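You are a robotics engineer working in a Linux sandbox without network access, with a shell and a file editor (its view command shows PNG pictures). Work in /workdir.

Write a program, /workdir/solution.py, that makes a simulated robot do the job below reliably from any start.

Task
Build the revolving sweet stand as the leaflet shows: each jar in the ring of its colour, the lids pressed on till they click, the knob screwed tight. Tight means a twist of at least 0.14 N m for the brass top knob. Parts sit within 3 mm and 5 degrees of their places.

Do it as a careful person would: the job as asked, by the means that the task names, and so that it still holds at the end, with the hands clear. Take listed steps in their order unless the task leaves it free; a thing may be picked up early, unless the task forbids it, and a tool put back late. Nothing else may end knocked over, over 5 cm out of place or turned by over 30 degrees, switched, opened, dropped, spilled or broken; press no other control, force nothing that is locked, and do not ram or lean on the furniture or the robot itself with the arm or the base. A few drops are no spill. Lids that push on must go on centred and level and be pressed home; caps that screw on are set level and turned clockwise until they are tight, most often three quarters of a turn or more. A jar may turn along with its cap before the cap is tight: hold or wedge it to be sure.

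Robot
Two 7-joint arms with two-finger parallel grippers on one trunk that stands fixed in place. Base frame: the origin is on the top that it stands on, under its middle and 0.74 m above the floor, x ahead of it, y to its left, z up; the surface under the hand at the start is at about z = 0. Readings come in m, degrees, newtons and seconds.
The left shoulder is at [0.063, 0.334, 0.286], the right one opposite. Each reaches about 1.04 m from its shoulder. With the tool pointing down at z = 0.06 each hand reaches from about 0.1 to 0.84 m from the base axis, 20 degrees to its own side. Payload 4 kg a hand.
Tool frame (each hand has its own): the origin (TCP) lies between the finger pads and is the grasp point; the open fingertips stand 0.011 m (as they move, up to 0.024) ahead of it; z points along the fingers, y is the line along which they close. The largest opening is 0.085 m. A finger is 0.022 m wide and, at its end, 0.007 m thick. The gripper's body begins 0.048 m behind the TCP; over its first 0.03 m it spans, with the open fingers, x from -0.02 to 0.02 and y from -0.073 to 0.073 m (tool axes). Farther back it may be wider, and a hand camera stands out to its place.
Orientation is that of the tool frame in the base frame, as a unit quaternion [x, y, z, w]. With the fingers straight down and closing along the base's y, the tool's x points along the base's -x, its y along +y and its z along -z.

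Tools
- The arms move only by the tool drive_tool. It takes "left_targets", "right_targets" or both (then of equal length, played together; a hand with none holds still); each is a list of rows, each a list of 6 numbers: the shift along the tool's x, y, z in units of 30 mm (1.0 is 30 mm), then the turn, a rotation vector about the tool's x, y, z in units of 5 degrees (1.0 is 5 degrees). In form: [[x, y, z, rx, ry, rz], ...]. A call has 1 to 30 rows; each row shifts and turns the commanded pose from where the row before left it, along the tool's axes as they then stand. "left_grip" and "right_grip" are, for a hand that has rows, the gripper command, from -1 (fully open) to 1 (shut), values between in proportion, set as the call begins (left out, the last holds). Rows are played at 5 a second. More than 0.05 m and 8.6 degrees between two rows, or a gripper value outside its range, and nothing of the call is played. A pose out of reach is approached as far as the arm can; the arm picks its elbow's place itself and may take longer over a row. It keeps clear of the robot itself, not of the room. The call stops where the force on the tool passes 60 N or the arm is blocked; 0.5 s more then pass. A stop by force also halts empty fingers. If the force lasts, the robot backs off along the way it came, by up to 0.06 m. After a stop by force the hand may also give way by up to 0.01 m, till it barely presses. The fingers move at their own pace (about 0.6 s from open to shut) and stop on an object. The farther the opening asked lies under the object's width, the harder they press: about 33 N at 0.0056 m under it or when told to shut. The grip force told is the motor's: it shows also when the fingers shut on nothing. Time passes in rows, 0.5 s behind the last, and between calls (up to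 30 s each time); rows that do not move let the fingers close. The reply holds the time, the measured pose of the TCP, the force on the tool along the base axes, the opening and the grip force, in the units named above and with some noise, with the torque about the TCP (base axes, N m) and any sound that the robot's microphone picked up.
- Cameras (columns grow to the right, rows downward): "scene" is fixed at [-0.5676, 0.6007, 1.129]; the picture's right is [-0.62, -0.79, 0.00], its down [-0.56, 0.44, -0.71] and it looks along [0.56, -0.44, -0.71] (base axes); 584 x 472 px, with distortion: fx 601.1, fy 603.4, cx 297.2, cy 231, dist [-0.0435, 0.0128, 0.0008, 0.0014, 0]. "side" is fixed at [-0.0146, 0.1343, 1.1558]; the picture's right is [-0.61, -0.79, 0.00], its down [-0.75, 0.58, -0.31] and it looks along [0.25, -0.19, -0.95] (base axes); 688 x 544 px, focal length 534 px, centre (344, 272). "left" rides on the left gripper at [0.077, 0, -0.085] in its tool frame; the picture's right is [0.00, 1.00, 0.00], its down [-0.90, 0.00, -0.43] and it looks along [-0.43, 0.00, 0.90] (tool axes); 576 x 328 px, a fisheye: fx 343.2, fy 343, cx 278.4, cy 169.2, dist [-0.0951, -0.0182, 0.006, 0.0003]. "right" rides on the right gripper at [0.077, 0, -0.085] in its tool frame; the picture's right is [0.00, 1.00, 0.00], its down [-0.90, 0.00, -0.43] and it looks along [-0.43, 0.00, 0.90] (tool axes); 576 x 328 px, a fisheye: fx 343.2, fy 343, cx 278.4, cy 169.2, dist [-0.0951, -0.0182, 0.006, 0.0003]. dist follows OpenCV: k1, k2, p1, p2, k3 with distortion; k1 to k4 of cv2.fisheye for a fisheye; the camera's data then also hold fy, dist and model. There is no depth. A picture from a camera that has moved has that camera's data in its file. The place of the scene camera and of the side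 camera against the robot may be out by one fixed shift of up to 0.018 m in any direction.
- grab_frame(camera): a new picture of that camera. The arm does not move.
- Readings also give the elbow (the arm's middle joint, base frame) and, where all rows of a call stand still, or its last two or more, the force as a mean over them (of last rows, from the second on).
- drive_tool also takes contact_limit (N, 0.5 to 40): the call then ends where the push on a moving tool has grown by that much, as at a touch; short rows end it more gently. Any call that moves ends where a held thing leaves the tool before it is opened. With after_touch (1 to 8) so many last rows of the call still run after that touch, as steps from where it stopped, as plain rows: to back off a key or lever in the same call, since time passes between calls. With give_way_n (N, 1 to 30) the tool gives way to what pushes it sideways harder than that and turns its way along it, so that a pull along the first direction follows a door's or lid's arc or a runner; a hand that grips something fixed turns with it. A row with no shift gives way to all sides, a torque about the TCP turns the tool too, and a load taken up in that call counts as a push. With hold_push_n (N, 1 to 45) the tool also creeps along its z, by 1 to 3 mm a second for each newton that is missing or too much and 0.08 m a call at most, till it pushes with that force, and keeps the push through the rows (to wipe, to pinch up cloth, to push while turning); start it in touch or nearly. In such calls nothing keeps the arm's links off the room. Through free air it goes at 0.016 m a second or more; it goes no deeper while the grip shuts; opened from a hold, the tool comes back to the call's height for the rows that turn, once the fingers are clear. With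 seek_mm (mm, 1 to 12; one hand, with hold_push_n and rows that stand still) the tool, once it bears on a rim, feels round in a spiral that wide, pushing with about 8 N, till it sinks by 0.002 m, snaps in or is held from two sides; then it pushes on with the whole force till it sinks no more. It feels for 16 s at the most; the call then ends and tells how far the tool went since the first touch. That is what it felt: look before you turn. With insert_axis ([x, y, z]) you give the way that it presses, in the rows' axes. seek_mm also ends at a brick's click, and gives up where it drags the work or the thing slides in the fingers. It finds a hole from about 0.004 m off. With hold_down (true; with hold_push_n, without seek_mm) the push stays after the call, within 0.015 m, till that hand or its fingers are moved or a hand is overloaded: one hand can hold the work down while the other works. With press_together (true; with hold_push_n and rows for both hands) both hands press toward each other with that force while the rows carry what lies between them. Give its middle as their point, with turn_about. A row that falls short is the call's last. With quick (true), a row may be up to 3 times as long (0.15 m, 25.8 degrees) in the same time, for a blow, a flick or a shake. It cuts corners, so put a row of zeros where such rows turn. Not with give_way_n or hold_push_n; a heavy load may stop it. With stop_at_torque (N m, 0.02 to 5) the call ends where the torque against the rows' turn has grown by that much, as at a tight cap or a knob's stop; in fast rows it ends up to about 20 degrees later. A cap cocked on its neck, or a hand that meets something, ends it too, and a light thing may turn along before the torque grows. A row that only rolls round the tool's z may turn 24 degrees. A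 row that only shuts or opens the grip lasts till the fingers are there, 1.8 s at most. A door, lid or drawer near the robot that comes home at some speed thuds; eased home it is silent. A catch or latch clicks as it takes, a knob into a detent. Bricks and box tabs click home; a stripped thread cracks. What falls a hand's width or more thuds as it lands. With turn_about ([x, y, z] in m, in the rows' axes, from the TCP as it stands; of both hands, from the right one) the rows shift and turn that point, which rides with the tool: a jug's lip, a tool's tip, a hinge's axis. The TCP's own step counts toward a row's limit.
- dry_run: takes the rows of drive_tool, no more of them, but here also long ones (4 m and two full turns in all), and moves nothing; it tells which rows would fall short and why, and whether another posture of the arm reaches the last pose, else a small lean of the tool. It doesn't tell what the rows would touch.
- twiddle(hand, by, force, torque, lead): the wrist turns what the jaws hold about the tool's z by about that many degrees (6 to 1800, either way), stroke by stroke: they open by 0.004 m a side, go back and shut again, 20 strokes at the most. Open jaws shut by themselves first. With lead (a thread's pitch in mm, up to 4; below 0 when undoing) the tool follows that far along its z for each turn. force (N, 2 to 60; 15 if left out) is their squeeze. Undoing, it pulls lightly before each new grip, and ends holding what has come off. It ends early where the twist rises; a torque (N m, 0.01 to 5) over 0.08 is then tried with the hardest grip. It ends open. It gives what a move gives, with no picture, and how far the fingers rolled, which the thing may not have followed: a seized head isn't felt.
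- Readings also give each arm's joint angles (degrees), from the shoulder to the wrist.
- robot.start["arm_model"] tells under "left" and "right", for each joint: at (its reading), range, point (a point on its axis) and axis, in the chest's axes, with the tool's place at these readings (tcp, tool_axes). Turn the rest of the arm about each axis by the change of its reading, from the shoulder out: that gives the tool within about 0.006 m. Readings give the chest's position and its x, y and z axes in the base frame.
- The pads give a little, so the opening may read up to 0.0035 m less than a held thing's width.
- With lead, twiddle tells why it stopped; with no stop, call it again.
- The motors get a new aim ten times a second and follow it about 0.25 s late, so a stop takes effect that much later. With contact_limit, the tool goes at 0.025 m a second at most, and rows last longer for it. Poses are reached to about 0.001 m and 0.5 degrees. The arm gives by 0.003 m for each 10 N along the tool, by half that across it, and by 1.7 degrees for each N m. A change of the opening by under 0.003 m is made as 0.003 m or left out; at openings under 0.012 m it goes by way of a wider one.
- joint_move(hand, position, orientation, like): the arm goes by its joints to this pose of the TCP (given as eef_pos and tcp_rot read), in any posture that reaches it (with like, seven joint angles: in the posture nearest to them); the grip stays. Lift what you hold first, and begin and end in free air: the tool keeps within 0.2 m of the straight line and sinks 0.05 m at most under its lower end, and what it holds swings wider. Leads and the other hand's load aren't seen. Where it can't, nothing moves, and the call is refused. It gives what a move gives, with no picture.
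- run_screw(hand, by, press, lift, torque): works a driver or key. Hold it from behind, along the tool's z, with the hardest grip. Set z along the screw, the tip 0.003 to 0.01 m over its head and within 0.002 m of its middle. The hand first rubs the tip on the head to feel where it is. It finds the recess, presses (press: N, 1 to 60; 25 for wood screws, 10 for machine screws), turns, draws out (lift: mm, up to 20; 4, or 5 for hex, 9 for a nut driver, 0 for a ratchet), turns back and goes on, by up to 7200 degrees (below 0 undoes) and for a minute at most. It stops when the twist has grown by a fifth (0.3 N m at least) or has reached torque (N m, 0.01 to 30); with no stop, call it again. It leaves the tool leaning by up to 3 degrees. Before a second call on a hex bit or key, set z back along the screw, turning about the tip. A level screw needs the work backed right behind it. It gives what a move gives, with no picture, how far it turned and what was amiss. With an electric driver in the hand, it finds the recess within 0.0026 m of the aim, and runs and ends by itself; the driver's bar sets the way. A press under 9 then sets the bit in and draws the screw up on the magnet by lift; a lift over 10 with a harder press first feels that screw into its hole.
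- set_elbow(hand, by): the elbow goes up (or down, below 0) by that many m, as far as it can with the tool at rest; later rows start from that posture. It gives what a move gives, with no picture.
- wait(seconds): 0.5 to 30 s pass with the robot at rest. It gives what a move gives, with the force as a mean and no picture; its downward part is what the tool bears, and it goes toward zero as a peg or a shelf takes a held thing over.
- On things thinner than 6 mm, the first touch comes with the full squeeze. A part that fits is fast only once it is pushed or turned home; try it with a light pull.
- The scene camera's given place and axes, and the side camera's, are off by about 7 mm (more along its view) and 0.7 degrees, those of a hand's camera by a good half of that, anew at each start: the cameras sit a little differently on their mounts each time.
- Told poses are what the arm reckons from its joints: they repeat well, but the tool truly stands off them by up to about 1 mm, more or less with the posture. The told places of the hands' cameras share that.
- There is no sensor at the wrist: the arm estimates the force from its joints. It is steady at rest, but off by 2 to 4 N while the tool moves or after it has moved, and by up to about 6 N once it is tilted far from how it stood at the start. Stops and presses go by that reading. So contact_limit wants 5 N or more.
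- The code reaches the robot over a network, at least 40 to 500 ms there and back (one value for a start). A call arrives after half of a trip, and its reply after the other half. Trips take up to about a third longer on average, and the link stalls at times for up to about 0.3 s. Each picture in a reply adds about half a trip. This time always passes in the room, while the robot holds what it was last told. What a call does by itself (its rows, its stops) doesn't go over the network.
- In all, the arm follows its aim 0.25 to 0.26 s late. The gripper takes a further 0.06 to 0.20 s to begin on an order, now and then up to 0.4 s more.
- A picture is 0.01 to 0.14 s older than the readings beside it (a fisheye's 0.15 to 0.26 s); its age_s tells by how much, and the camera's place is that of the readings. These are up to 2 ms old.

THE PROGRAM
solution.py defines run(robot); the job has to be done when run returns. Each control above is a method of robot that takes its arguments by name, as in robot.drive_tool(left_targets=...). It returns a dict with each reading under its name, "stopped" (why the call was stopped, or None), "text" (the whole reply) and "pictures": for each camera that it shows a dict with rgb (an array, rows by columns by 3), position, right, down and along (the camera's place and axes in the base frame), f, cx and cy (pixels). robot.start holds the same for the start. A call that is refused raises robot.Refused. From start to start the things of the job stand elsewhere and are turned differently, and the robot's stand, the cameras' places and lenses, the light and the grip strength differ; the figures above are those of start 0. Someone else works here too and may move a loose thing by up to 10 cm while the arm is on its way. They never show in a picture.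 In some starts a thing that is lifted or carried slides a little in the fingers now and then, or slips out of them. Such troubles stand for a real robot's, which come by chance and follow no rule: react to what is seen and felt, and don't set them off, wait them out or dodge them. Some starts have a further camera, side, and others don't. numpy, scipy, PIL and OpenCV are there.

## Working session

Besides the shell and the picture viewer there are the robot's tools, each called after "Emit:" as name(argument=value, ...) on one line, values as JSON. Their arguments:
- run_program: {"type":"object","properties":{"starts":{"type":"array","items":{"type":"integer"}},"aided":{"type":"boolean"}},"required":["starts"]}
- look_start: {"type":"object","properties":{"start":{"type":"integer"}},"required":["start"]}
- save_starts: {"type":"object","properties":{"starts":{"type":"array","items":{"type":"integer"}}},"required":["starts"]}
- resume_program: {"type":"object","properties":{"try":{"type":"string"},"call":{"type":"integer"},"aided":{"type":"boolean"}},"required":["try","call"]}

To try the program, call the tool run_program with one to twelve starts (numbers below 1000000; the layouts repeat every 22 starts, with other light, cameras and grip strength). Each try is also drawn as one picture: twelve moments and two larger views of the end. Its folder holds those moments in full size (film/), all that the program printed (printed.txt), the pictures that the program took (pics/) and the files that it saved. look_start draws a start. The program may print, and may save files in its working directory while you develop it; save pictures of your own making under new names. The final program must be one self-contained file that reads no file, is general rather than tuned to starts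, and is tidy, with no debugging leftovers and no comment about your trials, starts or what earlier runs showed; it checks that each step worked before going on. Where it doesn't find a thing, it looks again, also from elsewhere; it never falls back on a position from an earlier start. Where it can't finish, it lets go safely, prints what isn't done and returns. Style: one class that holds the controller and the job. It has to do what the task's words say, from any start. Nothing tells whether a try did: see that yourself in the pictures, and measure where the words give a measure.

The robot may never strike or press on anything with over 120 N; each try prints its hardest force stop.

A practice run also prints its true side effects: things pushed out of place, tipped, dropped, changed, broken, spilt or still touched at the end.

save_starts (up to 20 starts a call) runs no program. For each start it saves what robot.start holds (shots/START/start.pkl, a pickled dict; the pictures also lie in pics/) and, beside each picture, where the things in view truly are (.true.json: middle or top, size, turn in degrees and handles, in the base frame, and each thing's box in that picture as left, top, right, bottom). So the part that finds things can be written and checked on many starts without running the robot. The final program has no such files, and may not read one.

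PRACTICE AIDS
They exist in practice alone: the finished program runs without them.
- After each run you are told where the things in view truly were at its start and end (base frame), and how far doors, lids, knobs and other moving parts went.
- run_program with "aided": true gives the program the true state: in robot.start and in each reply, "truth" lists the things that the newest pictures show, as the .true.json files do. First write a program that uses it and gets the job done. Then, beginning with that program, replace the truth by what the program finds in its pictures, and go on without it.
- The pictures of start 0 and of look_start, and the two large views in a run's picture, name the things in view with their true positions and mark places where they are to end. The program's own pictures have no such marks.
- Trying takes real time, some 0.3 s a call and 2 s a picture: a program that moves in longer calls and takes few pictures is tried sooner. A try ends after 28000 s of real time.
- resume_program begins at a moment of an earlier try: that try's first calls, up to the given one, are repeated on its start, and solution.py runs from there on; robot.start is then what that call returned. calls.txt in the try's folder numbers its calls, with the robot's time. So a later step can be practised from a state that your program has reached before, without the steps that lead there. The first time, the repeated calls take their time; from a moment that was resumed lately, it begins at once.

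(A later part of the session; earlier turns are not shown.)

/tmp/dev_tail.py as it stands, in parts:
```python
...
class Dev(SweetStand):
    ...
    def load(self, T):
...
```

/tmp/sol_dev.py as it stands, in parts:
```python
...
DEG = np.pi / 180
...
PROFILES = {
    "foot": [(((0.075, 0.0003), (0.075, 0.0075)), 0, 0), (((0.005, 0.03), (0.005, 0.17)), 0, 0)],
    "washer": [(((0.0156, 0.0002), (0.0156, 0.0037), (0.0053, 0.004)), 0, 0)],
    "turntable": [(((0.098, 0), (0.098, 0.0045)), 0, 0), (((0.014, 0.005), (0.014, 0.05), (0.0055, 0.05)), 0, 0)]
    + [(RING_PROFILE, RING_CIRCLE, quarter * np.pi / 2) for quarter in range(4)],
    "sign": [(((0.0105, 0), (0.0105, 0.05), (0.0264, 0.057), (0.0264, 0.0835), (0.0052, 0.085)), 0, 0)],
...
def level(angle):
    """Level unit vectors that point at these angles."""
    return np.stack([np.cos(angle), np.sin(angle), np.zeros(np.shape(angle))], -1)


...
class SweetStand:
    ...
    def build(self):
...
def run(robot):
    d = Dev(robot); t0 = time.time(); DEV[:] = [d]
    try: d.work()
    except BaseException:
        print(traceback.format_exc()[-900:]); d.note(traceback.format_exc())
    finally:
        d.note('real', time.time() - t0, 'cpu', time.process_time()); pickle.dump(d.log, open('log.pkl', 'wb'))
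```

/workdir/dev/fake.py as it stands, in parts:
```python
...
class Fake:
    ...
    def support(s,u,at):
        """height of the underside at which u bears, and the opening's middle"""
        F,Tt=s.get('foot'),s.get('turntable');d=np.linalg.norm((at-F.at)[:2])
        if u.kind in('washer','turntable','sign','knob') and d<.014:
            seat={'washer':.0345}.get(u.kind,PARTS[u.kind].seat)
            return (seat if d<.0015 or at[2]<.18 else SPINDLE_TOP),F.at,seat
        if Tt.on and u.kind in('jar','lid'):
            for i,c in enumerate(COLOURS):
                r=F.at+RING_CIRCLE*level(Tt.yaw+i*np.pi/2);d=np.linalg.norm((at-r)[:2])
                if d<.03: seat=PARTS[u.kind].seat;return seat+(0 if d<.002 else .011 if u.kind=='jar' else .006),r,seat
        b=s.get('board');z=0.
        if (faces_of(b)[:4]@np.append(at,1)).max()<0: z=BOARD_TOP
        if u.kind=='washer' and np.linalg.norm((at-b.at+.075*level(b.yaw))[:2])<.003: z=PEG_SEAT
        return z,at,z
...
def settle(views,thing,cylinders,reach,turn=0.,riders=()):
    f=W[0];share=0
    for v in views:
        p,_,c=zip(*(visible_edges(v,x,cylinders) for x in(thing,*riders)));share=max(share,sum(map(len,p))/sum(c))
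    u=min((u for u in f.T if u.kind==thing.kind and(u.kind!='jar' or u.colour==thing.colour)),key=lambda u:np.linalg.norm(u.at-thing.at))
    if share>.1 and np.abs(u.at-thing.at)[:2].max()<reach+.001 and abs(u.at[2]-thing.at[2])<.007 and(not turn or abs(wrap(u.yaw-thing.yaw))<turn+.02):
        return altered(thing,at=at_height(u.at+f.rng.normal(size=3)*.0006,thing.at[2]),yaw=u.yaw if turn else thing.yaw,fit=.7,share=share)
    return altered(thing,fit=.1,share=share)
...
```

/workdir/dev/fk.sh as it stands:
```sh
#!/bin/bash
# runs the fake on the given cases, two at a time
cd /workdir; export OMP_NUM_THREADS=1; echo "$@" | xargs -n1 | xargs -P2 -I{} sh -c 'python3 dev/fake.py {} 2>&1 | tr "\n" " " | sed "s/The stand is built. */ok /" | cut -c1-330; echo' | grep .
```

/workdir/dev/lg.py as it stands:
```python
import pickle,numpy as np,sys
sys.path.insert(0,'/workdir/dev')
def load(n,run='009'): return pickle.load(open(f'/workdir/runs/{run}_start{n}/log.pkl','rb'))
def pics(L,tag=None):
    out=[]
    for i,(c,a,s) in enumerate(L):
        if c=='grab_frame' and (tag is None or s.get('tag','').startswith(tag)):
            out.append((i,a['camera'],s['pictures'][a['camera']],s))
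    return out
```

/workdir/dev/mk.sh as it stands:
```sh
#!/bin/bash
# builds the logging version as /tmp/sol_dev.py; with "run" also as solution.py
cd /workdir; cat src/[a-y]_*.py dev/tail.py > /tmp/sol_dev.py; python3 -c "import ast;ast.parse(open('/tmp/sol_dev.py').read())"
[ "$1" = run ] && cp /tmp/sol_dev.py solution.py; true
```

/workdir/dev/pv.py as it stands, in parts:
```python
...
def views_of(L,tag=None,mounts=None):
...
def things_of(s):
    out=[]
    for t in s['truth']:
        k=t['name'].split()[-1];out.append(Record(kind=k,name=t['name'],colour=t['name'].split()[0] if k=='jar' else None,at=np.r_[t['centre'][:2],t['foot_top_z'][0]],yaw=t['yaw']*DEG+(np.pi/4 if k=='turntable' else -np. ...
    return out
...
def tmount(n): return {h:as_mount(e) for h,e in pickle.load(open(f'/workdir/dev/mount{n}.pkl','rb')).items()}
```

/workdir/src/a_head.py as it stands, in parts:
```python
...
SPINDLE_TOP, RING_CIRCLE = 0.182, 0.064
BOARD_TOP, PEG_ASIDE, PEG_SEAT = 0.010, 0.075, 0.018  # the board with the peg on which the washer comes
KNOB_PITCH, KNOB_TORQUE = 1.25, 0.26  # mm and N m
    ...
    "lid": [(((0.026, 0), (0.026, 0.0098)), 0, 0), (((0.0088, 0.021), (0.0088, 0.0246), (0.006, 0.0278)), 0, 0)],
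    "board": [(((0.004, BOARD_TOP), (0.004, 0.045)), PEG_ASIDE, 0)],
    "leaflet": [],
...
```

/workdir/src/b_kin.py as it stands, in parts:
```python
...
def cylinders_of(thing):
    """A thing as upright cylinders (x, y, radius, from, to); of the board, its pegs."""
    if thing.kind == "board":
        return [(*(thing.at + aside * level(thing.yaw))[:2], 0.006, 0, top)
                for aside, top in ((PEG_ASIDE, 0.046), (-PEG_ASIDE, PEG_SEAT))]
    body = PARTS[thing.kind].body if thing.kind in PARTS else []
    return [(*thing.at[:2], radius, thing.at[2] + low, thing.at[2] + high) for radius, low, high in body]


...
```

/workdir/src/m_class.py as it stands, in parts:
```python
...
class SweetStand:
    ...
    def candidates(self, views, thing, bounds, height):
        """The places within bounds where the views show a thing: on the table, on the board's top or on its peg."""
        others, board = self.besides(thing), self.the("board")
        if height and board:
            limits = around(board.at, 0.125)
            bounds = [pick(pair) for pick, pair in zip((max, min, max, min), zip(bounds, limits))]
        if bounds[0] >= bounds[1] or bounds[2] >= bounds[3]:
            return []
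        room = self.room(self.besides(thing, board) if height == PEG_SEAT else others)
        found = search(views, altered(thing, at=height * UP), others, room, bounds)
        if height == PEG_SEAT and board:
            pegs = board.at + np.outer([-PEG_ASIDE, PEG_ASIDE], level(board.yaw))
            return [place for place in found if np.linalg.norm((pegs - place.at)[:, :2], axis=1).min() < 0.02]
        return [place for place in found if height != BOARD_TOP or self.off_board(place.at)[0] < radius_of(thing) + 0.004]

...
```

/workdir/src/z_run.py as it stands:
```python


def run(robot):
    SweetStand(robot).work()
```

View /workdir/v/kb.png

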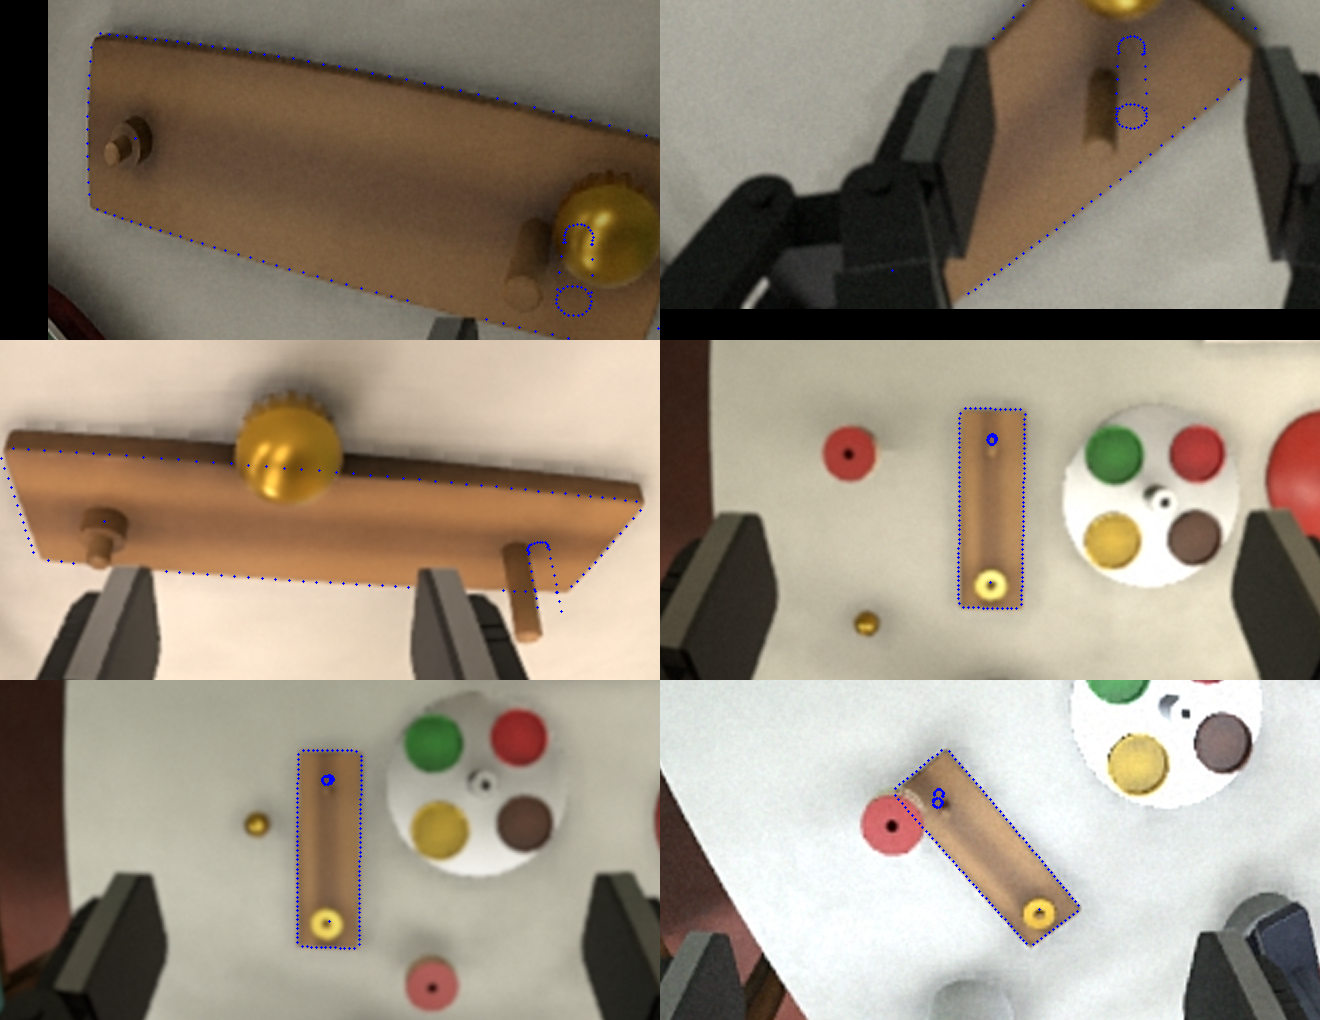

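```bash
cd /workdir; cat > /tmp/t.py <<'EOF'
import sys;sys.path.insert(0,'/workdir/dev')
from pv import *
for n in (12,21,14,0,1,6,2,4,11):
    L=load(n);M=tmount(n);V=views_of(L,'look brass',M)+views_of(L,'gripped brass',M)+views_of(L,'look sweet stand sign',M);S=views_of(L,'survey',M);T=things_of(L[0][2])+things_of(S[-1].s);w=[t for t in T if t.kind=='washer' and t.at[2]<.025][0]
    b=Record(kind='board',colour=None,at=(w.at+.075*level(w.yaw+np.pi/2))*[1,1,0],yaw=w.yaw+np.pi/2)
    PROFILES['board']=[];b2=settle(V+S,b,[],.008,3*DEG);best=[]
    for top in np.arange(.04,.06,.002):
      for r in (.0035,.004,.0045):
        PROFILES['peg']=[(((r,.01),(r,top)),0,0)];p=settle(V,Record(kind='peg',at=b2.at+.063*level(b2.yaw),yaw=0),[],.005);best.append((p.fit,top,r,*((p.at-b2.at)@level(b2.yaw+np.array([0,np.pi/2])).T*1e3)))
    print(n,'%.2f'%b2.fit,(w.at-b2.at)@level(b2.yaw+np.array([0,np.pi/2])).T*1e3,np.array(max(best))*[1,1e3,1e3,1,1])
EOF
python3 /tmp/t.py
```

```text
12 0.76 [-75.74   0.62] [ 0.73 44.    4.5  64.28 -0.39]
21 0.70 [-75.02  -1.08] [ 0.7  46.    4.5  65.25 -0.63]
14 0.70 [-75.66   0.45] [ 1.01 58.    4.5  64.61  0.4 ]
0 0.85 [-75.6    0.64] [ 0.69 44.    4.5  64.3  -0.05]
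1 0.76 [-76.74   0.83] [ 0.59 44.    4.5  63.47  2.32]
6 0.81 [-76.27  -0.49] [ 0.58 46.    4.5  63.9  -0.37]
2 0.90 [-76.78   1.79] [ 1.29 44.    4.5  63.19  1.04]
4 0.72 [-76.33   0.7 ] [ 0.79 44.    4.5  63.59 -0.  ]
11 0.65 [-75.8   -0.58] [ 0.42 44.    4.5  64.02 -0.48]
```

```bash
cd /workdir; python3 - <<'EOF'
p='src/a_head.py';s=open(p).read()
s=s.replace("BOARD_TOP, PEG_ASIDE, PEG_SEAT = 0.010, 0.075, 0.018  # the board with the peg on which the washer comes",
"BOARD_TOP, PEG_SEAT = 0.010, 0.018  # the washer comes on the short peg of a wooden board\nSHORT_PEG, TALL_PEG = -0.076, 0.064  # along the board, from its middle")
s=s.replace("[(((0.004, BOARD_TOP), (0.004, 0.045)), PEG_ASIDE, 0)]","[(((0.0045, BOARD_TOP), (0.0045, 0.045)), TALL_PEG, 0)]")
open(p,'w').write(s)
p='src/b_kin.py';s=open(p).read()
s=s.replace("((PEG_ASIDE, 0.046), (-PEG_ASIDE, PEG_SEAT))","((TALL_PEG, 0.046), (SHORT_PEG, PEG_SEAT))");open(p,'w').write(s)
p='src/m_class.py';s=open(p).read()
s=s.replace("[-PEG_ASIDE, PEG_ASIDE]","[-SHORT_PEG, SHORT_PEG]");open(p,'w').write(s)
EOF
sed -i 's/at+.075\*level/at+.076*level/; s/b.at+.075\*level/b.at+.076*level/' dev/fake.py; grep -n PEG_ASIDE src/*; dev/mk.sh; dev/fk.sh 12 21 3m 5m 6m 7m 15m 12m 18m 0:1 1:2 2:3 4:4 8:5 9:6
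```

```text
12 ok clock 626 cpu 7 worst (0.0004, 'drive', 34) asides 0 hunts 0 takes 12 looks 12 [] [] 
21 ok clock 604 cpu 8 worst (0.0004, 'drive', 34) asides 0 hunts 0 takes 12 looks 12 [] [] 
5m Stopped: cannot take the lid to the stand Not done: lid, lid    clock 599 cpu 8 worst (0.0004, 'drive', 36) asides 0 hunts 0 takes 10 looks 10 ['sweet jar lid', 'sweet jar lid'] [] 
3m ok clock 660 cpu 12 worst (0.0004, 'drive', 35) asides 1 hunts 0 takes 13 looks 12 [] [] 
6m ok clock 605 cpu 9 worst (0.0004, 'drive', 35) asides 0 hunts 0 takes 12 looks 12 [] [] 
7m ok clock 635 cpu 8 worst (-0.1041, 'joint', 12) asides 0 hunts 0 takes 12 looks 12 [] [] 
12m ok clock 662 cpu 8 worst (0.0004, 'drive', 38) asides 0 hunts 0 takes 12 looks 12 [] [] 
15m ok clock 684 cpu 10 worst (0.0004, 'drive', 36) asides 2 hunts 0 takes 14 looks 12 [] [] 
18m ok clock 667 cpu 10 worst (0.0004, 'drive', 35) asides 1 hunts 0 takes 13 looks 12 [] [] 
0:1 ok clock 708 cpu 11 worst (0.0004, 'drive', 34) asides 2 hunts 0 takes 15 looks 12 [] ['moved sweet jar lid@214', 'moved sweet jar lid@217'] 
1:2 ok clock 649 cpu 8 worst (0.0004, 'drive', 34) asides 0 hunts 1 takes 13 looks 13 [] ['slip@47', 'moved sweet jar lid@111'] 
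2:3 ok clock 637 cpu 9 worst (0.0004, 'drive', 37) asides 0 hunts 0 takes 12 looks 12 [] ['moved sweet jar lid@41'] 
4:4 ok clock 656 cpu 9 worst (0.0004, 'drive', 34) asides 1 hunts 0 takes 13 looks 12 [] [] 
8:5 ok clock 642 cpu 7 worst (0.0004, 'drive', 36) asides 0 hunts 1 takes 12 looks 13 [] [] 
9:6 ok clock 657 cpu 11 worst (0.0004, 'drive', 34) asides 1 hunts 1 takes 13 looks 13 [] ['moved sweet jar lid@185', 'moved sweet jar lid@223'] 
```

```bash
cd /workdir; free -m; dev/mk.sh run; export OMP_NUM_THREADS=1; /usr/bin/time -v python3 dev/replay_sv.py 12 2>&1 | grep -E "Maximum res|^12|HUNT"
```

```text
               total        used        free      shared  buff/cache   available
Mem:            3984         355        3184          13         667        3629
Swap:              0           0           0
```

```bash
cd /workdir; export OMP_NUM_THREADS=1; python3 - <<'EOF'
import subprocess,resource
print(subprocess.run('python3 dev/replay_sv.py 12',shell=True,capture_output=True,text=True).stdout, resource.getrusage(resource.RUSAGE_CHILDREN).ru_maxrss/1e3)
EOF
```

```text
12 6s knob:[ 6.8 -1.8 -0. ]
 255.872
```

Emit:
run_program(starts=[0,3,5,8,12,14,18,21], aided=true)

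```text
start 0: the program ran to its end; ended at 672 s after 238 calls; force stops 0; side effects: none; picture: runs/012_start0/film.png
truly, at the start (base frame, m): sweet stand foot middle [0.326, -0.042, 0.091], turned -103.0 degrees; brass thrust washer middle [0.222, 0.337, 0.02], turned -91.0 degrees; sweet stand turntable middle [0.309, 0.164, 0.025], turned -90.0 degrees; red sweet jar middle [0.318, -0.527, 0.041], turned -75.0 degrees; green sweet jar middle [0.175, -0.12, 0.041], turned -162.0 degrees; yellow sweet jar middle [0.371, -0.211, 0.041], turned 153.0 degrees; brown sweet jar middle [0.245, -0.402, 0.041], turned -70.0 degrees; sweet stand sign middle [0.362, 0.467, 0.043], turned 138.0 degrees; sweet jar lid middle [0.242, -0.287, 0.014], turned -40.0 degrees; sweet jar lid middle [0.037, -0.23, 0.014], turned 34.0 degrees; sweet jar lid middle [0.09, -0.442, 0.014], turned 166.0 degrees; sweet jar lid middle [0.369, -0.32, 0.014], turned 76.0 degrees; brass top knob middle [0.172, 0.472, 0.011], turned -44.0 degrees; sweet stand leaflet middle [0.578, -0.096, 0.133], turned -88.0 degrees
truly, at the end (base frame, m): sweet stand foot middle [0.326, -0.043, 0.091], turned -103.0 degrees; sweet stand turntable middle [0.326, -0.043, 0.059], turned -102.0 degrees; red sweet jar middle [0.358, -0.587, 0.027], turned -145.0 degrees; green sweet jar middle [0.378, -0.008, 0.08], turned -177.0 degrees; yellow sweet jar middle [0.291, 0.009, 0.08], turned -161.0 degrees; brown sweet jar middle [0.272, -0.078, 0.08], turned 4.0 degrees; sweet stand sign middle [0.325, -0.043, 0.127], turned 68.0 degrees; sweet jar lid middle [0.242, -0.287, 0.014], turned -40.0 degrees; sweet jar lid middle [0.037, -0.23, 0.014], turned 34.0 degrees; sweet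 jar lid middle [0.09, -0.442, 0.014], turned 166.0 degrees; sweet jar lid middle [0.369, -0.32, 0.014], turned 76.0 degrees; brass top knob middle [0.326, -0.043, 0.181], turned 165.0 degrees
Stopped: cannot take the red jar to the stand
Not done: red jar, lid, lid, lid, lid

start 3: the program ran to its end; ended at 860 s after 281 calls; force stops 0; side effects: none; picture: runs/012_start3/film.png
truly, at the start (base frame, m): sweet stand foot middle [0.186, -0.14, 0.091], turned -116.0 degrees; brass thrust washer middle [0.121, 0.235, 0.02], turned -90.0 degrees; sweet stand turntable middle [0.276, 0.086, 0.025], turned -91.0 degrees; red sweet jar middle [0.412, -0.363, 0.041], turned -29.0 degrees; green sweet jar middle [0.361, -0.235, 0.041], turned 137.0 degrees; yellow sweet jar middle [0.389, -0.12, 0.041], turned -36.0 degrees; brown sweet jar middle [0.27, -0.448, 0.041], turned 84.0 degrees; sweet stand sign middle [0.118, 0.012, 0.043], turned 120.0 degrees; sweet jar lid middle [0.231, -0.55, 0.014], turned 50.0 degrees; sweet jar lid middle [0.278, -0.331, 0.014], turned -128.0 degrees; sweet jar lid middle [0.35, -0.547, 0.014], turned -12.0 degrees; sweet jar lid middle [0.138, -0.441, 0.014], turned 40.0 degrees; brass top knob middle [0.196, 0.336, 0.011], turned 101.0 degrees; sweet stand leaflet middle [0.585, -0.175, 0.133], turned -90.0 degrees
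truly, at the end (base frame, m): sweet stand foot middle [0.186, -0.14, 0.091], turned -116.0 degrees; brass thrust washer middle [0.187, -0.14, 0.032], turned -107.0 degrees; sweet stand turntable middle [0.187, -0.14, 0.059], turned -128.0 degrees; red sweet jar middle [0.195, -0.203, 0.08], turned 16.0 degrees; green sweet jar middle [0.25, -0.131, 0.08], turned -146.0 degrees; yellow sweet jar middle [0.179, -0.076, 0.08], turned -3.0 degrees; brown sweet jar middle [0.124, -0.148, 0.08], turned 129.0 degrees; sweet stand sign middle [0.187, -0.14, 0.127], turned 121.0 degrees; sweet jar lid middle [0.195, -0.203, 0.127], turned 156.0 degrees; sweet jar lid middle [0.25, -0.131, 0.127], turned -84.0 degrees; sweet jar lid middle [0.124, -0.148, 0.127], turned 108.0 degrees; sweet jar lid middle [0.179, -0.076, 0.127], turned 119.0 degrees; brass top knob middle [0.186, -0.14, 0.181], turned 86.0 degrees
The stand is built.

start 5: the program ran to its end; ended at 936 s after 319 calls; force stops 0; side effects: none; picture: runs/012_start5/film.png
truly, at the start (base frame, m): sweet stand foot middle [0.601, 0.096, 0.091], turned 59.0 degrees; brass thrust washer middle [0.21, -0.065, 0.02], turned 0.0 degrees; sweet stand turntable middle [0.366, 0.036, 0.025], turned -1.0 degrees; red sweet jar middle [0.502, -0.158, 0.041], turned -99.0 degrees; green sweet jar middle [0.876, -0.149, 0.041], turned 133.0 degrees; yellow sweet jar middle [0.77, 0.07, 0.041], turned -79.0 degrees; brown sweet jar middle [0.644, -0.099, 0.041], turned 129.0 degrees; sweet stand sign middle [0.219, 0.244, 0.043], turned 45.0 degrees; sweet jar lid middle [0.391, -0.154, 0.014], turned 33.0 degrees; sweet jar lid middle [0.665, -0.189, 0.014], turned -161.0 degrees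; sweet jar lid middle [0.761, -0.132, 0.014], turned 132.0 degrees; sweet jar lid middle [0.849, 0.271, 0.014], turned -34.0 degrees; brass top knob middle [0.135, -0.072, 0.011], turned 10.0 degrees; sweet stand leaflet middle [0.533, 0.338, 0.133], turned 0.0 degrees; peg board middle [0.21, 0.01, 0.023], turned 0.0 degrees
truly, at the end (base frame, m): sweet stand foot middle [0.602, 0.096, 0.091], turned 59.0 degrees; brass thrust washer middle [0.602, 0.096, 0.032], turned 38.0 degrees; sweet stand turntable middle [0.601, 0.096, 0.059], turned -23.0 degrees; red sweet jar middle [0.661, 0.12, 0.08], turned -111.0 degrees; green sweet jar middle [0.577, 0.156, 0.08], turned 127.0 degrees; yellow sweet jar middle [0.542, 0.072, 0.08], turned -94.0 degrees; brown sweet jar middle [0.624, 0.037, 0.08], turned 158.0 degrees; sweet stand sign middle [0.601, 0.096, 0.127], turned 15.0 degrees; sweet jar lid middle [0.661, 0.12, 0.127], turned 53.0 degrees; sweet jar lid middle [0.542, 0.072, 0.127], turned -138.0 degrees; sweet jar lid middle [0.624, 0.037, 0.127], turned 139.0 degrees; sweet jar lid middle [0.577, 0.156, 0.127], turned -51.0 degrees; brass top knob middle [0.602, 0.096, 0.181], turned 70.0 degrees
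The stand is built.

start 8: the program ran to its end; ended at 792 s after 275 calls; force stops 0; side effects: none; picture: runs/012_start8/film.png
truly, at the start (base frame, m): sweet stand foot middle [0.21, 0.156, 0.091], turned -54.0 degrees; brass thrust washer middle [0.174, 0.64, 0.02], turned -94.0 degrees; sweet stand turntable middle [0.345, 0.423, 0.025], turned -90.0 degrees; red sweet jar middle [0.371, 0.202, 0.041], turned 116.0 degrees; green sweet jar middle [0.13, -0.2, 0.041], turned -92.0 degrees; yellow sweet jar middle [0.435, 0.06, 0.041], turned 132.0 degrees; brown sweet jar middle [0.394, -0.269, 0.041], turned 26.0 degrees; sweet stand sign middle [0.552, 0.58, 0.043], turned -24.0 degrees; sweet jar lid middle [0.355, -0.165, 0.014], turned -91.0 degrees; sweet jar lid middle [0.319, -0.003, 0.014], turned 54.0 degrees; sweet jar lid middle [0.202, -0.018, 0.014], turned -156.0 degrees; sweet jar lid middle [0.249, -0.205, 0.014], turned -127.0 degrees; brass top knob middle [0.602, 0.412, 0.011], turned 7.0 degrees; sweet stand leaflet middle [0.621, 0.116, 0.133], turned -83.0 degrees
truly, at the end (base frame, m): sweet stand foot middle [0.21, 0.156, 0.091], turned -54.0 degrees; sweet stand turntable middle [0.211, 0.156, 0.059], turned -88.0 degrees; red sweet jar middle [0.258, 0.112, 0.08], turned 82.0 degrees; green sweet jar middle [0.255, 0.203, 0.08], turned -62.0 degrees; yellow sweet jar middle [0.164, 0.2, 0.08], turned 133.0 degrees; brown sweet jar middle [0.168, 0.108, 0.08], turned 114.0 degrees; sweet stand sign middle [0.211, 0.156, 0.127], turned -102.0 degrees; sweet jar lid middle [0.255, 0.203, 0.127], turned -46.0 degrees; sweet jar lid middle [0.168, 0.108, 0.127], turned 103.0 degrees; sweet jar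 lid middle [0.258, 0.112, 0.127], turned -132.0 degrees; sweet jar lid middle [0.164, 0.2, 0.127], turned 10.0 degrees; brass top knob middle [0.21, 0.156, 0.181], turned -53.0 degrees
The stand is built.

start 12: the program ran to its end; ended at 728 s after 243 calls; force stops 0; side effects: none; picture: runs/012_start12/film.png
truly, at the start (base frame, m): sweet stand foot middle [0.149, 0.129, 0.091], turned -89.0 degrees; brass thrust washer middle [0.235, 0.29, 0.02], turned -90.0 degrees; sweet stand turntable middle [0.36, 0.126, 0.025], turned -85.0 degrees; red sweet jar middle [0.331, -0.072, 0.041], turned 107.0 degrees; green sweet jar middle [0.141, -0.181, 0.041], turned -12.0 degrees; yellow sweet jar middle [0.458, -0.33, 0.041], turned 151.0 degrees; brown sweet jar middle [0.419, -0.164, 0.041], turned -100.0 degrees; sweet stand sign middle [0.303, 0.387, 0.043], turned 172.0 degrees; sweet jar lid middle [0.312, -0.185, 0.014], turned -96.0 degrees; sweet jar lid middle [0.299, -0.292, 0.014], turned -148.0 degrees; sweet jar lid middle [0.145, -0.021, 0.014], turned -84.0 degrees; sweet jar lid middle [0.292, -0.406, 0.014], turned -178.0 degrees; brass top knob middle [0.393, 0.3, 0.021], turned 95.0 degrees; peg board middle [0.31, 0.29, 0.023], turned -90.0 degrees; sweet stand leaflet middle [0.634, -0.107, 0.133], turned -90.0 degrees
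truly, at the end (base frame, m): sweet stand foot middle [0.148, 0.128, 0.091], turned -89.0 degrees; brass thrust washer middle [0.148, 0.128, 0.032], turned -105.0 degrees; sweet stand turntable middle [0.148, 0.127, 0.059], turned -130.0 degrees; red sweet jar middle [0.154, 0.063, 0.08], turned 91.0 degrees; green sweet jar middle [0.212, 0.132, 0.08], turned 17.0 degrees; yellow sweet jar middle [0.143, 0.191, 0.08], turned -136.0 degrees; brown sweet jar middle [0.083, 0.122, 0.08], turned -40.0 degrees; sweet stand sign middle [0.148, 0.128, 0.127], turned 95.0 degrees; sweet jar lid middle [0.212, 0.132, 0.127], turned -51.0 degrees; sweet jar lid middle [0.083, 0.122, 0.127], turned -59.0 degrees; sweet jar lid middle [0.154, 0.063, 0.127], turned -86.0 degrees; sweet jar lid middle [0.143, 0.191, 0.127], turned -90.0 degrees; brass top knob middle [0.148, 0.128, 0.181], turned 35.0 degrees
The stand is built.

start 14: the program ran to its end; ended at 715 s after 271 calls; force stops 1, the hardest at 60 N; side effects: none; picture: runs/012_start14/film.png
truly, at the start (base frame, m): sweet stand foot middle [0.3, 0.0, 0.091], turned -90.0 degrees; brass thrust washer middle [0.176, 0.413, 0.02], turned -82.0 degrees; sweet stand turntable middle [0.348, 0.221, 0.025], turned -82.0 degrees; red sweet jar middle [0.388, -0.191, 0.041], turned -81.0 degrees; green sweet jar middle [0.449, 0.016, 0.041], turned 35.0 degrees; yellow sweet jar middle [0.431, -0.272, 0.041], turned 165.0 degrees; brown sweet jar middle [0.231, -0.399, 0.041], turned 76.0 degrees; sweet stand sign middle [0.114, 0.212, 0.043], turned 63.0 degrees; sweet jar lid middle [0.28, -0.139, 0.014], turned -128.0 degrees; sweet jar lid middle [0.082, -0.147, 0.014], turned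 130.0 degrees; sweet jar lid middle [0.302, -0.234, 0.014], turned -53.0 degrees; sweet jar lid middle [0.283, -0.32, 0.014], turned 0.0 degrees; brass top knob middle [0.224, 0.468, 0.016], turned -170.0 degrees; sweet stand leaflet middle [0.62, -0.001, 0.133], turned -96.0 degrees
truly, at the end (base frame, m): sweet stand foot middle [0.301, 0.001, 0.091], turned -89.0 degrees; brass thrust washer middle [0.301, 0.001, 0.032], turned -113.0 degrees; sweet stand turntable middle [0.3, 0.001, 0.059], turned -105.0 degrees; red sweet jar middle [0.333, -0.054, 0.08], turned -71.0 degrees; green sweet jar middle [0.356, 0.034, 0.08], turned 44.0 degrees; yellow sweet jar middle [0.268, 0.056, 0.08], turned -155.0 degrees; brown sweet jar middle [0.245, -0.031, 0.08], turned 146.0 degrees; sweet stand sign middle [0.3, 0.001, 0.127], turned 32.0 degrees; sweet jar lid middle [0.333, -0.054, 0.127], turned -117.0 degrees; sweet jar lid middle [0.268, 0.056, 0.127], turned 155.0 degrees; sweet jar lid middle [0.245, -0.031, 0.127], turned -58.0 degrees; sweet jar lid middle [0.356, 0.034, 0.127], turned 32.0 degrees; brass top knob middle [0.301, 0.001, 0.181], turned 107.0 degrees
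The stand is built.

start 18: the program ran to its end; ended at 678 s after 242 calls; force stops 1, the hardest at 60 N; side effects: none; picture: runs/012_start18/film.png
truly, at the start (base frame, m): sweet stand foot middle [0.172, -0.107, 0.091], turned 19.0 degrees; brass thrust washer middle [0.236, 0.287, 0.02], turned -91.0 degrees; sweet stand turntable middle [0.347, 0.126, 0.025], turned 178.0 degrees; red sweet jar middle [0.447, -0.313, 0.041], turned 112.0 degrees; green sweet jar middle [0.323, -0.057, 0.041], turned -146.0 degrees; yellow sweet jar middle [0.48, -0.124, 0.041], turned 163.0 degrees; brown sweet jar middle [0.496, -0.484, 0.041], turned 143.0 degrees; sweet stand sign middle [0.263, 0.377, 0.043], turned -16.0 degrees; sweet jar lid middle [0.186, -0.286, 0.014], turned -69.0 degrees; sweet jar lid middle [0.332, -0.187, 0.014], turned -75.0 degrees; sweet jar lid middle [0.275, -0.385, 0.014], turned -179.0 degrees; sweet jar lid middle [0.335, -0.509, 0.014], turned 136.0 degrees; brass top knob middle [0.482, 0.129, 0.011], turned -72.0 degrees; sweet stand leaflet middle [0.639, -0.093, 0.133], turned -89.0 degrees
truly, at the end (base frame, m): sweet stand foot middle [0.171, -0.106, 0.091], turned 19.0 degrees; brass thrust washer middle [0.17, -0.106, 0.032], turned -114.0 degrees; sweet stand turntable middle [0.171, -0.106, 0.059], turned 146.0 degrees; red sweet jar middle [0.108, -0.119, 0.08], turned -172.0 degrees; green sweet jar middle [0.184, -0.17, 0.08], turned -176.0 degrees; yellow sweet jar middle [0.233, -0.093, 0.08], turned 148.0 degrees; brown sweet jar middle [0.158, -0.044, 0.08], turned -126.0 degrees; sweet stand sign middle [0.171, -0.106, 0.127], turned -74.0 degrees; sweet jar lid middle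 [0.184, -0.17, 0.127], turned -99.0 degrees; sweet jar lid middle [0.233, -0.093, 0.127], turned -75.0 degrees; sweet jar lid middle [0.108, -0.119, 0.127], turned -165.0 degrees; sweet jar lid middle [0.158, -0.044, 0.127], turned -120.0 degrees; brass top knob middle [0.171, -0.106, 0.181], turned -56.0 degrees
The stand is built.

start 21: the program ran to its end; ended at 671 s after 238 calls; force stops 0; side effects: none; picture: runs/012_start21/film.png
truly, at the start (base frame, m): sweet stand foot middle [0.307, -0.094, 0.091], turned 178.0 degrees; brass thrust washer middle [0.282, 0.309, 0.02], turned -73.0 degrees; sweet stand turntable middle [0.348, 0.131, 0.025], turned 177.0 degrees; red sweet jar middle [0.447, -0.048, 0.041], turned 48.0 degrees; green sweet jar middle [0.263, -0.406, 0.041], turned -26.0 degrees; yellow sweet jar middle [0.426, -0.266, 0.041], turned -91.0 degrees; brown sweet jar middle [0.413, -0.358, 0.041], turned 71.0 degrees; sweet stand sign middle [0.093, 0.148, 0.043], turned 84.0 degrees; sweet jar lid middle [0.152, -0.257, 0.014], turned 11.0 degrees; sweet jar lid middle [0.164, -0.068, 0.014], turned -79.0 degrees; sweet jar lid middle [0.397, -0.467, 0.014], turned -61.0 degrees; sweet jar lid middle [0.278, -0.265, 0.014], turned 44.0 degrees; brass top knob middle [0.442, 0.384, 0.021], turned -113.0 degrees; sweet stand leaflet middle [0.606, -0.086, 0.133], turned -90.0 degrees; peg board middle [0.354, 0.331, 0.023], turned -73.0 degrees
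truly, at the end (base frame, m): sweet stand foot middle [0.308, -0.095, 0.091], turned 178.0 degrees; brass thrust washer middle [0.308, -0.095, 0.032], turned -96.0 degrees; sweet stand turntable middle [0.308, -0.095, 0.059], turned 176.0 degrees; red sweet jar middle [0.259, -0.137, 0.08], turned 84.0 degrees; green sweet jar middle [0.349, -0.144, 0.08], turned 8.0 degrees; yellow sweet jar middle [0.356, -0.052, 0.08], turned -86.0 degrees; brown sweet jar middle [0.266, -0.047, 0.08], turned 136.0 degrees; sweet stand sign middle [0.308, -0.095, 0.127], turned 43.0 degrees; sweet jar lid middle [0.266, -0.047, 0.127], turned 25.0 degrees; sweet jar lid middle [0.259, -0.137, 0.127], turned -58.0 degrees; sweet jar lid middle [0.356, -0.052, 0.127], turned 0.0 degrees; sweet jar lid middle [0.349, -0.144, 0.127], turned 59.0 degrees; brass top knob middle [0.308, -0.095, 0.181], turned 172.0 degrees
The stand is built.
```

```bash
cd /workdir; grep -n "fit <red jar" runs/012_start0/trace.txt | head -1; awk '/ fit <red jar/{f=1} f' runs/012_start0/trace.txt | cut -c1-260 | head -60; for n in 0 3 5 8 12 14 18 21; do tail -1 runs/012_start$n/trace.txt; done
```

```text
213: 161    548  fit <red jar [ 0.318 -0.526  0.   ] err [-0.2  0.8  0. ]> ['red']
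 161    548  fit <red jar [ 0.318 -0.526  0.   ] err [-0.2  0.8  0. ]> ['red']
 161    548    plans <red jar [ 0.318 -0.526  0.   ] err [-0.2  0.8  0. ]> [[ 0.318 -0.526  0.   ]] [[ 0.361 -0.096  0.039]] [  0  15 -15  30 -30  45 -45 -58] [0.14  0.215] 0 -> [12]<right t15 h45 r75 c0.4 to [ 0.361 -0.096  0.039] <red jar [ 0.318 -0.526  0. 
 161    548    take [12]<right t15 h45 r75 c0.4 to [ 0.361 -0.096  0.039] <red jar [ 0.318 -0.526  0.   ] err [-0.2  0.8  0. ]> op 0.0648>
 162    552      transit left [  0. -10.   0.  65.   0. 100.   0.] -> True  (0.0s)
 163    556      transit right [-47.   8.   8. 115. -18.  61. -70.] -> True  (0.0s)
 166    560        search red jar 0.0 [ 0.318 -0.527] s0.72 f0.72 sh1.00 [ 0.341 -0.513] s0.47 f0.18 sh1.00
 166    560      locate [1] <red jar [ 0.318 -0.527  0.   ] err [-0.   0.4  0. ]> [ 0.198  0.438 -0.646 -0.406] -> True  (0.0s)
 166    560      adjusted <right t15 h45 r75 c0.4 to [ 0.361 -0.096  0.039] <red jar [ 0.318 -0.527  0.   ] err [-0.   0.4  0. ]> op 0.0749> -> <right t15 h45 r75 c0.3 to [ 0.361 -0.096  0.039] <red jar [ 0.318 -0.527  0.   ] err [-0.   0.4  0. ]> op 0.0749>  
 170    568      . drive_tool [] stopped in row 7 (right hand): the held thing left the tool; the commanded pose is now the measured one thud
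 170    568      put_back <right t15 h45 r75 c0.3 to [ 0.361 -0.096  0.039] <red jar [ 0.317 -0.526  0.14 ] err [-41.3  60.6 154.4] TILT 90> op 0.0419>
 172    570        hunt <red jar [ 0.317 -0.526  0.   ] err [-41.3  60.6  14. ] TILT 90>
 173    573          transit right [-36.   3.   0. 106.   9.  66. -57.] -> True  (0.0s)
 174    573          look_at [ 0.317 -0.526  0.01 ] 0.4000 [] -> [1]  (0.1s)
 174    573            search red jar 0.0 [ 0.346 -0.588] s0.76 f0.33 sh1.00 [ 0.367 -0.613] s0.40 f0.14 sh1.00 [ 0.34  -0.553] s0.44 f0.07 sh1.00
 174    573          locate [1] <red jar [ 0.346 -0.588  0.   ] err [-11.7  -0.6  14. ] TILT 90> [ 0.097  0.537 -0.746 -0.306] -> True  (0.0s)
 174    573        =hunt <red jar [ 0.346 -0.588  0.   ] err [-11.7  -0.6  14. ] TILT 90> -> None  (0.1s)
 174    573      =put_back <right t15 h45 r75 c0.3 to [ 0.361 -0.096  0.039] <red jar [ 0.346 -0.588  0.   ] err [-11.7  -0.6  14. ] TILT 90> op 0.0655> -> None  (0.1s)
 174    573    =take [12]<right t15 h45 r75 c0.4 to [ 0.361 -0.096  0.039] <red jar [ 0.346 -0.588  0.   ] err [-11.7  -0.6  14. ] TILT 90> op 0.0655> -> None  (0.4s)
 174    573    plans <red jar [ 0.346 -0.588  0.   ] err [-11.7  -0.6  14. ] TILT 90> [[ 0.346 -0.588  0.   ]] [[ 0.361 -0.096  0.039]] [  0  15 -15  30 -30  45 -45 -58] [0.14  0.215] 0.4000 -> [12]<right t15 h60 r75 c0.6 to [ 0.361 -0.096  0.039] <red jar [ 0
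 174    573    take [12]<right t15 h60 r75 c0.6 to [ 0.361 -0.096  0.039] <red jar [ 0.346 -0.588  0.   ] err [-11.7  -0.6  14. ] TILT 90> op 0.0655>
 175    576      transit right [-52.  19.   4. 100. -16.  68. -57.] -> True  (0.0s)
 178    578        search red jar 0.0 [ 0.355 -0.582] s0.66 f0.18 sh1.00
 178    578      locate [1] <red jar [ 0.346 -0.588  0.   ] err [-11.7  -0.6  14. ] TILT 90> [ 0.226  0.466 -0.708 -0.468] -> False  (0.0s)
 179    581      hunt <red jar [ 0.346 -0.588  0.   ] err [-11.7  -0.6  14. ] TILT 90>
 180    583        transit right [-41.  11.  -0.  96.   8.  67. -52.] -> True  (0.0s)
 181    583        look_at [ 0.346 -0.588  0.01 ] 0.4000 [] -> [1]  (0.1s)
 181    583          search red jar 0.0 [ 0.349 -0.585] s0.76 f0.28 sh1.00 [ 0.185 -0.767] s0.51 f0.23 sh0.86 [ 0.351 -0.774] s0.45 f0.29 sh0.56
 181    583        locate [1] <red jar [ 0.349 -0.585  0.   ] err [-9.2  2.5 14. ] TILT 90> [ 0.126  0.566 -0.808 -0.368] -> True  (0.0s)
 181    583      =hunt <red jar [ 0.349 -0.585  0.   ] err [-9.2  2.5 14. ] TILT 90> -> None  (0.1s)
 181    583    =take [12]<right t15 h60 r75 c0.6 to [ 0.361 -0.096  0.039] <red jar [ 0.349 -0.585  0.   ] err [-9.2  2.5 14. ] TILT 90> op 0.0756> -> None  (0.3s)
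 181    583    plans <red jar [ 0.349 -0.585  0.   ] err [-9.2  2.5 14. ] TILT 90> [[ 0.349 -0.585  0.   ]] [[ 0.361 -0.096  0.039]] [  0  15 -15  30 -30  45 -45 -58] [0.14  0.215] 0.8000 -> [12]<right t15 h45 r75 c0.6 to [ 0.361 -0.096  0.039] <red jar [ 0.34
 181    583    take [12]<right t15 h45 r75 c0.6 to [ 0.361 -0.096  0.039] <red jar [ 0.349 -0.585  0.   ] err [-9.2  2.5 14. ] TILT 90> op 0.0756>
 182    586      transit right [-51.  16.   5. 104. -18.  64. -70.] -> True  (0.0s)
 185    588        search red jar 0.0 [ 0.344 -0.587] s0.66 f0.18 sh1.00
 185    588      locate [1] <red jar [ 0.349 -0.585  0.   ] err [-9.2  2.5 14. ] TILT 90> [ 0.229  0.469 -0.705 -0.465] -> False  (0.0s)
 186    591      hunt <red jar [ 0.349 -0.585  0.   ] err [-9.2  2.5 14. ] TILT 90>
 187    593        transit right [-40.  11.  -0.  96.   8.  67. -52.] -> True  (0.0s)
 188    593        look_at [ 0.349 -0.585  0.01 ] 0.4000 [] -> [1]  (0.1s)
 188    593          search red jar 0.0 [ 0.36  -0.579] s0.76 f0.33 sh1.00 [ 0.2   -0.773] s0.52 f0.23 sh0.75 [ 0.287 -0.773] s0.44 f0.28 sh0.58
 188    593        locate [1] <red jar [ 0.36  -0.579  0.   ] err [ 1.6  7.8 14. ] TILT 90> [ 0.129  0.569 -0.805 -0.365] -> True  (0.0s)
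 188    593      =hunt <red jar [ 0.36  -0.579  0.   ] err [ 1.6  7.8 14. ] TILT 90> -> None  (0.1s)
 188    593    =take [12]<right t15 h45 r75 c0.6 to [ 0.361 -0.096  0.039] <red jar [ 0.36  -0.579  0.   ] err [ 1.6  7.8 14. ] TILT 90> op 0.0756> -> None  (0.3s)
 188    593    plans <red jar [ 0.36  -0.579  0.   ] err [ 1.6  7.8 14. ] TILT 90> [[ 0.36  -0.579  0.   ]] [[ 0.361 -0.096  0.039]] [  0  15 -15  30 -30  45 -45 -58] [0.14  0.215] 1.2000 -> [12]<right t15 h30 r90 c0.5 to [ 0.361 -0.096  0.039] <red jar [ 0.36
 188    593    take [12]<right t15 h30 r90 c0.5 to [ 0.361 -0.096  0.039] <red jar [ 0.36  -0.579  0.   ] err [ 1.6  7.8 14. ] TILT 90> op 0.0756>
 189    596      transit right [-47.  14.   8. 108. -20.  59. -84.] -> True  (0.0s)
 192    599        search red jar 0.0 [ 0.346 -0.58 ] s0.68 f0.15 sh1.00
 192    599      locate [1] <red jar [ 0.36  -0.579  0.   ] err [ 1.6  7.8 14. ] TILT 90> [ 0.24   0.48  -0.699 -0.459] -> False  (0.0s)
 193    601      hunt <red jar [ 0.36  -0.579  0.   ] err [ 1.6  7.8 14. ] TILT 90>
 194    604        transit right [-39.  11.   0.  95.   8.  67. -54.] -> True  (0.0s)
 195    604        look_at [ 0.36  -0.579  0.01 ] 0.4000 [] -> [1]  (0.1s)
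 195    604          search red jar 0.0 [ 0.359 -0.579] s0.76 f0.28 sh1.00 [ 0.341 -0.773] s0.46 f0.33 sh0.54 [ 0.371 -0.604] s0.47 f0.23 sh1.00
 195    604        locate [1] <red jar [ 0.359 -0.579  0.   ] err [ 1.1  8.1 14. ] TILT 90> [ 0.14   0.58  -0.799 -0.359] -> True  (0.0s)
 195    604      =hunt <red jar [ 0.359 -0.579  0.   ] err [ 1.1  8.1 14. ] TILT 90> -> None  (0.1s)
 195    604    =take [12]<right t15 h30 r90 c0.5 to [ 0.361 -0.096  0.039] <red jar [ 0.359 -0.579  0.   ] err [ 1.1  8.1 14. ] TILT 90> op 0.0756> -> None  (0.3s)
 195    604    plans <red jar [ 0.359 -0.579  0.   ] err [ 1.1  8.1 14. ] TILT 90> [[ 0.359 -0.579  0.   ]] [[ 0.361 -0.096  0.039]] [  0  15 -15  30 -30  45 -45 -58] [0.14  0.215] 1.6000 -> [12]<right t15 h30 r90 c0.5 to [ 0.361 -0.096  0.039] <red jar [ 0.35
 195    604    take [12]<right t15 h30 r90 c0.5 to [ 0.361 -0.096  0.039] <red jar [ 0.359 -0.579  0.   ] err [ 1.1  8.1 14. ] TILT 90> op 0.0756>
 196    607      transit right [-47.  14.   8. 108. -20.  59. -84.] -> True  (0.0s)
 199    610        search red jar 0.0 [ 0.348 -0.579] s0.68 f0.13 sh1.00
 199    610      locate [1] <red jar [ 0.359 -0.579  0.   ] err [ 1.1  8.1 14. ] TILT 90> [ 0.239  0.479 -0.699 -0.459] -> False  (0.0s)
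 200    612      hunt <red jar [ 0.359 -0.579  0.   ] err [ 1.1  8.1 14. ] TILT 90>
 238    672  real 2483.468406677246 cpu 25.270515043
 281    860  real 3194.3517529964447 cpu 30.156257963
 319    936  real 3464.4151837825775 cpu 29.634974347
 275    792  real 3175.108309030533 cpu 25.944164004
 243    728  real 3027.799914598465 cpu 23.846310037
 271    715  real 2840.5191712379456 cpu 27.423411909
 242    678  real 2835.405672311783 cpu 25.080612816
 238    671  real 2828.429139137268 cpu 24.023149045
```

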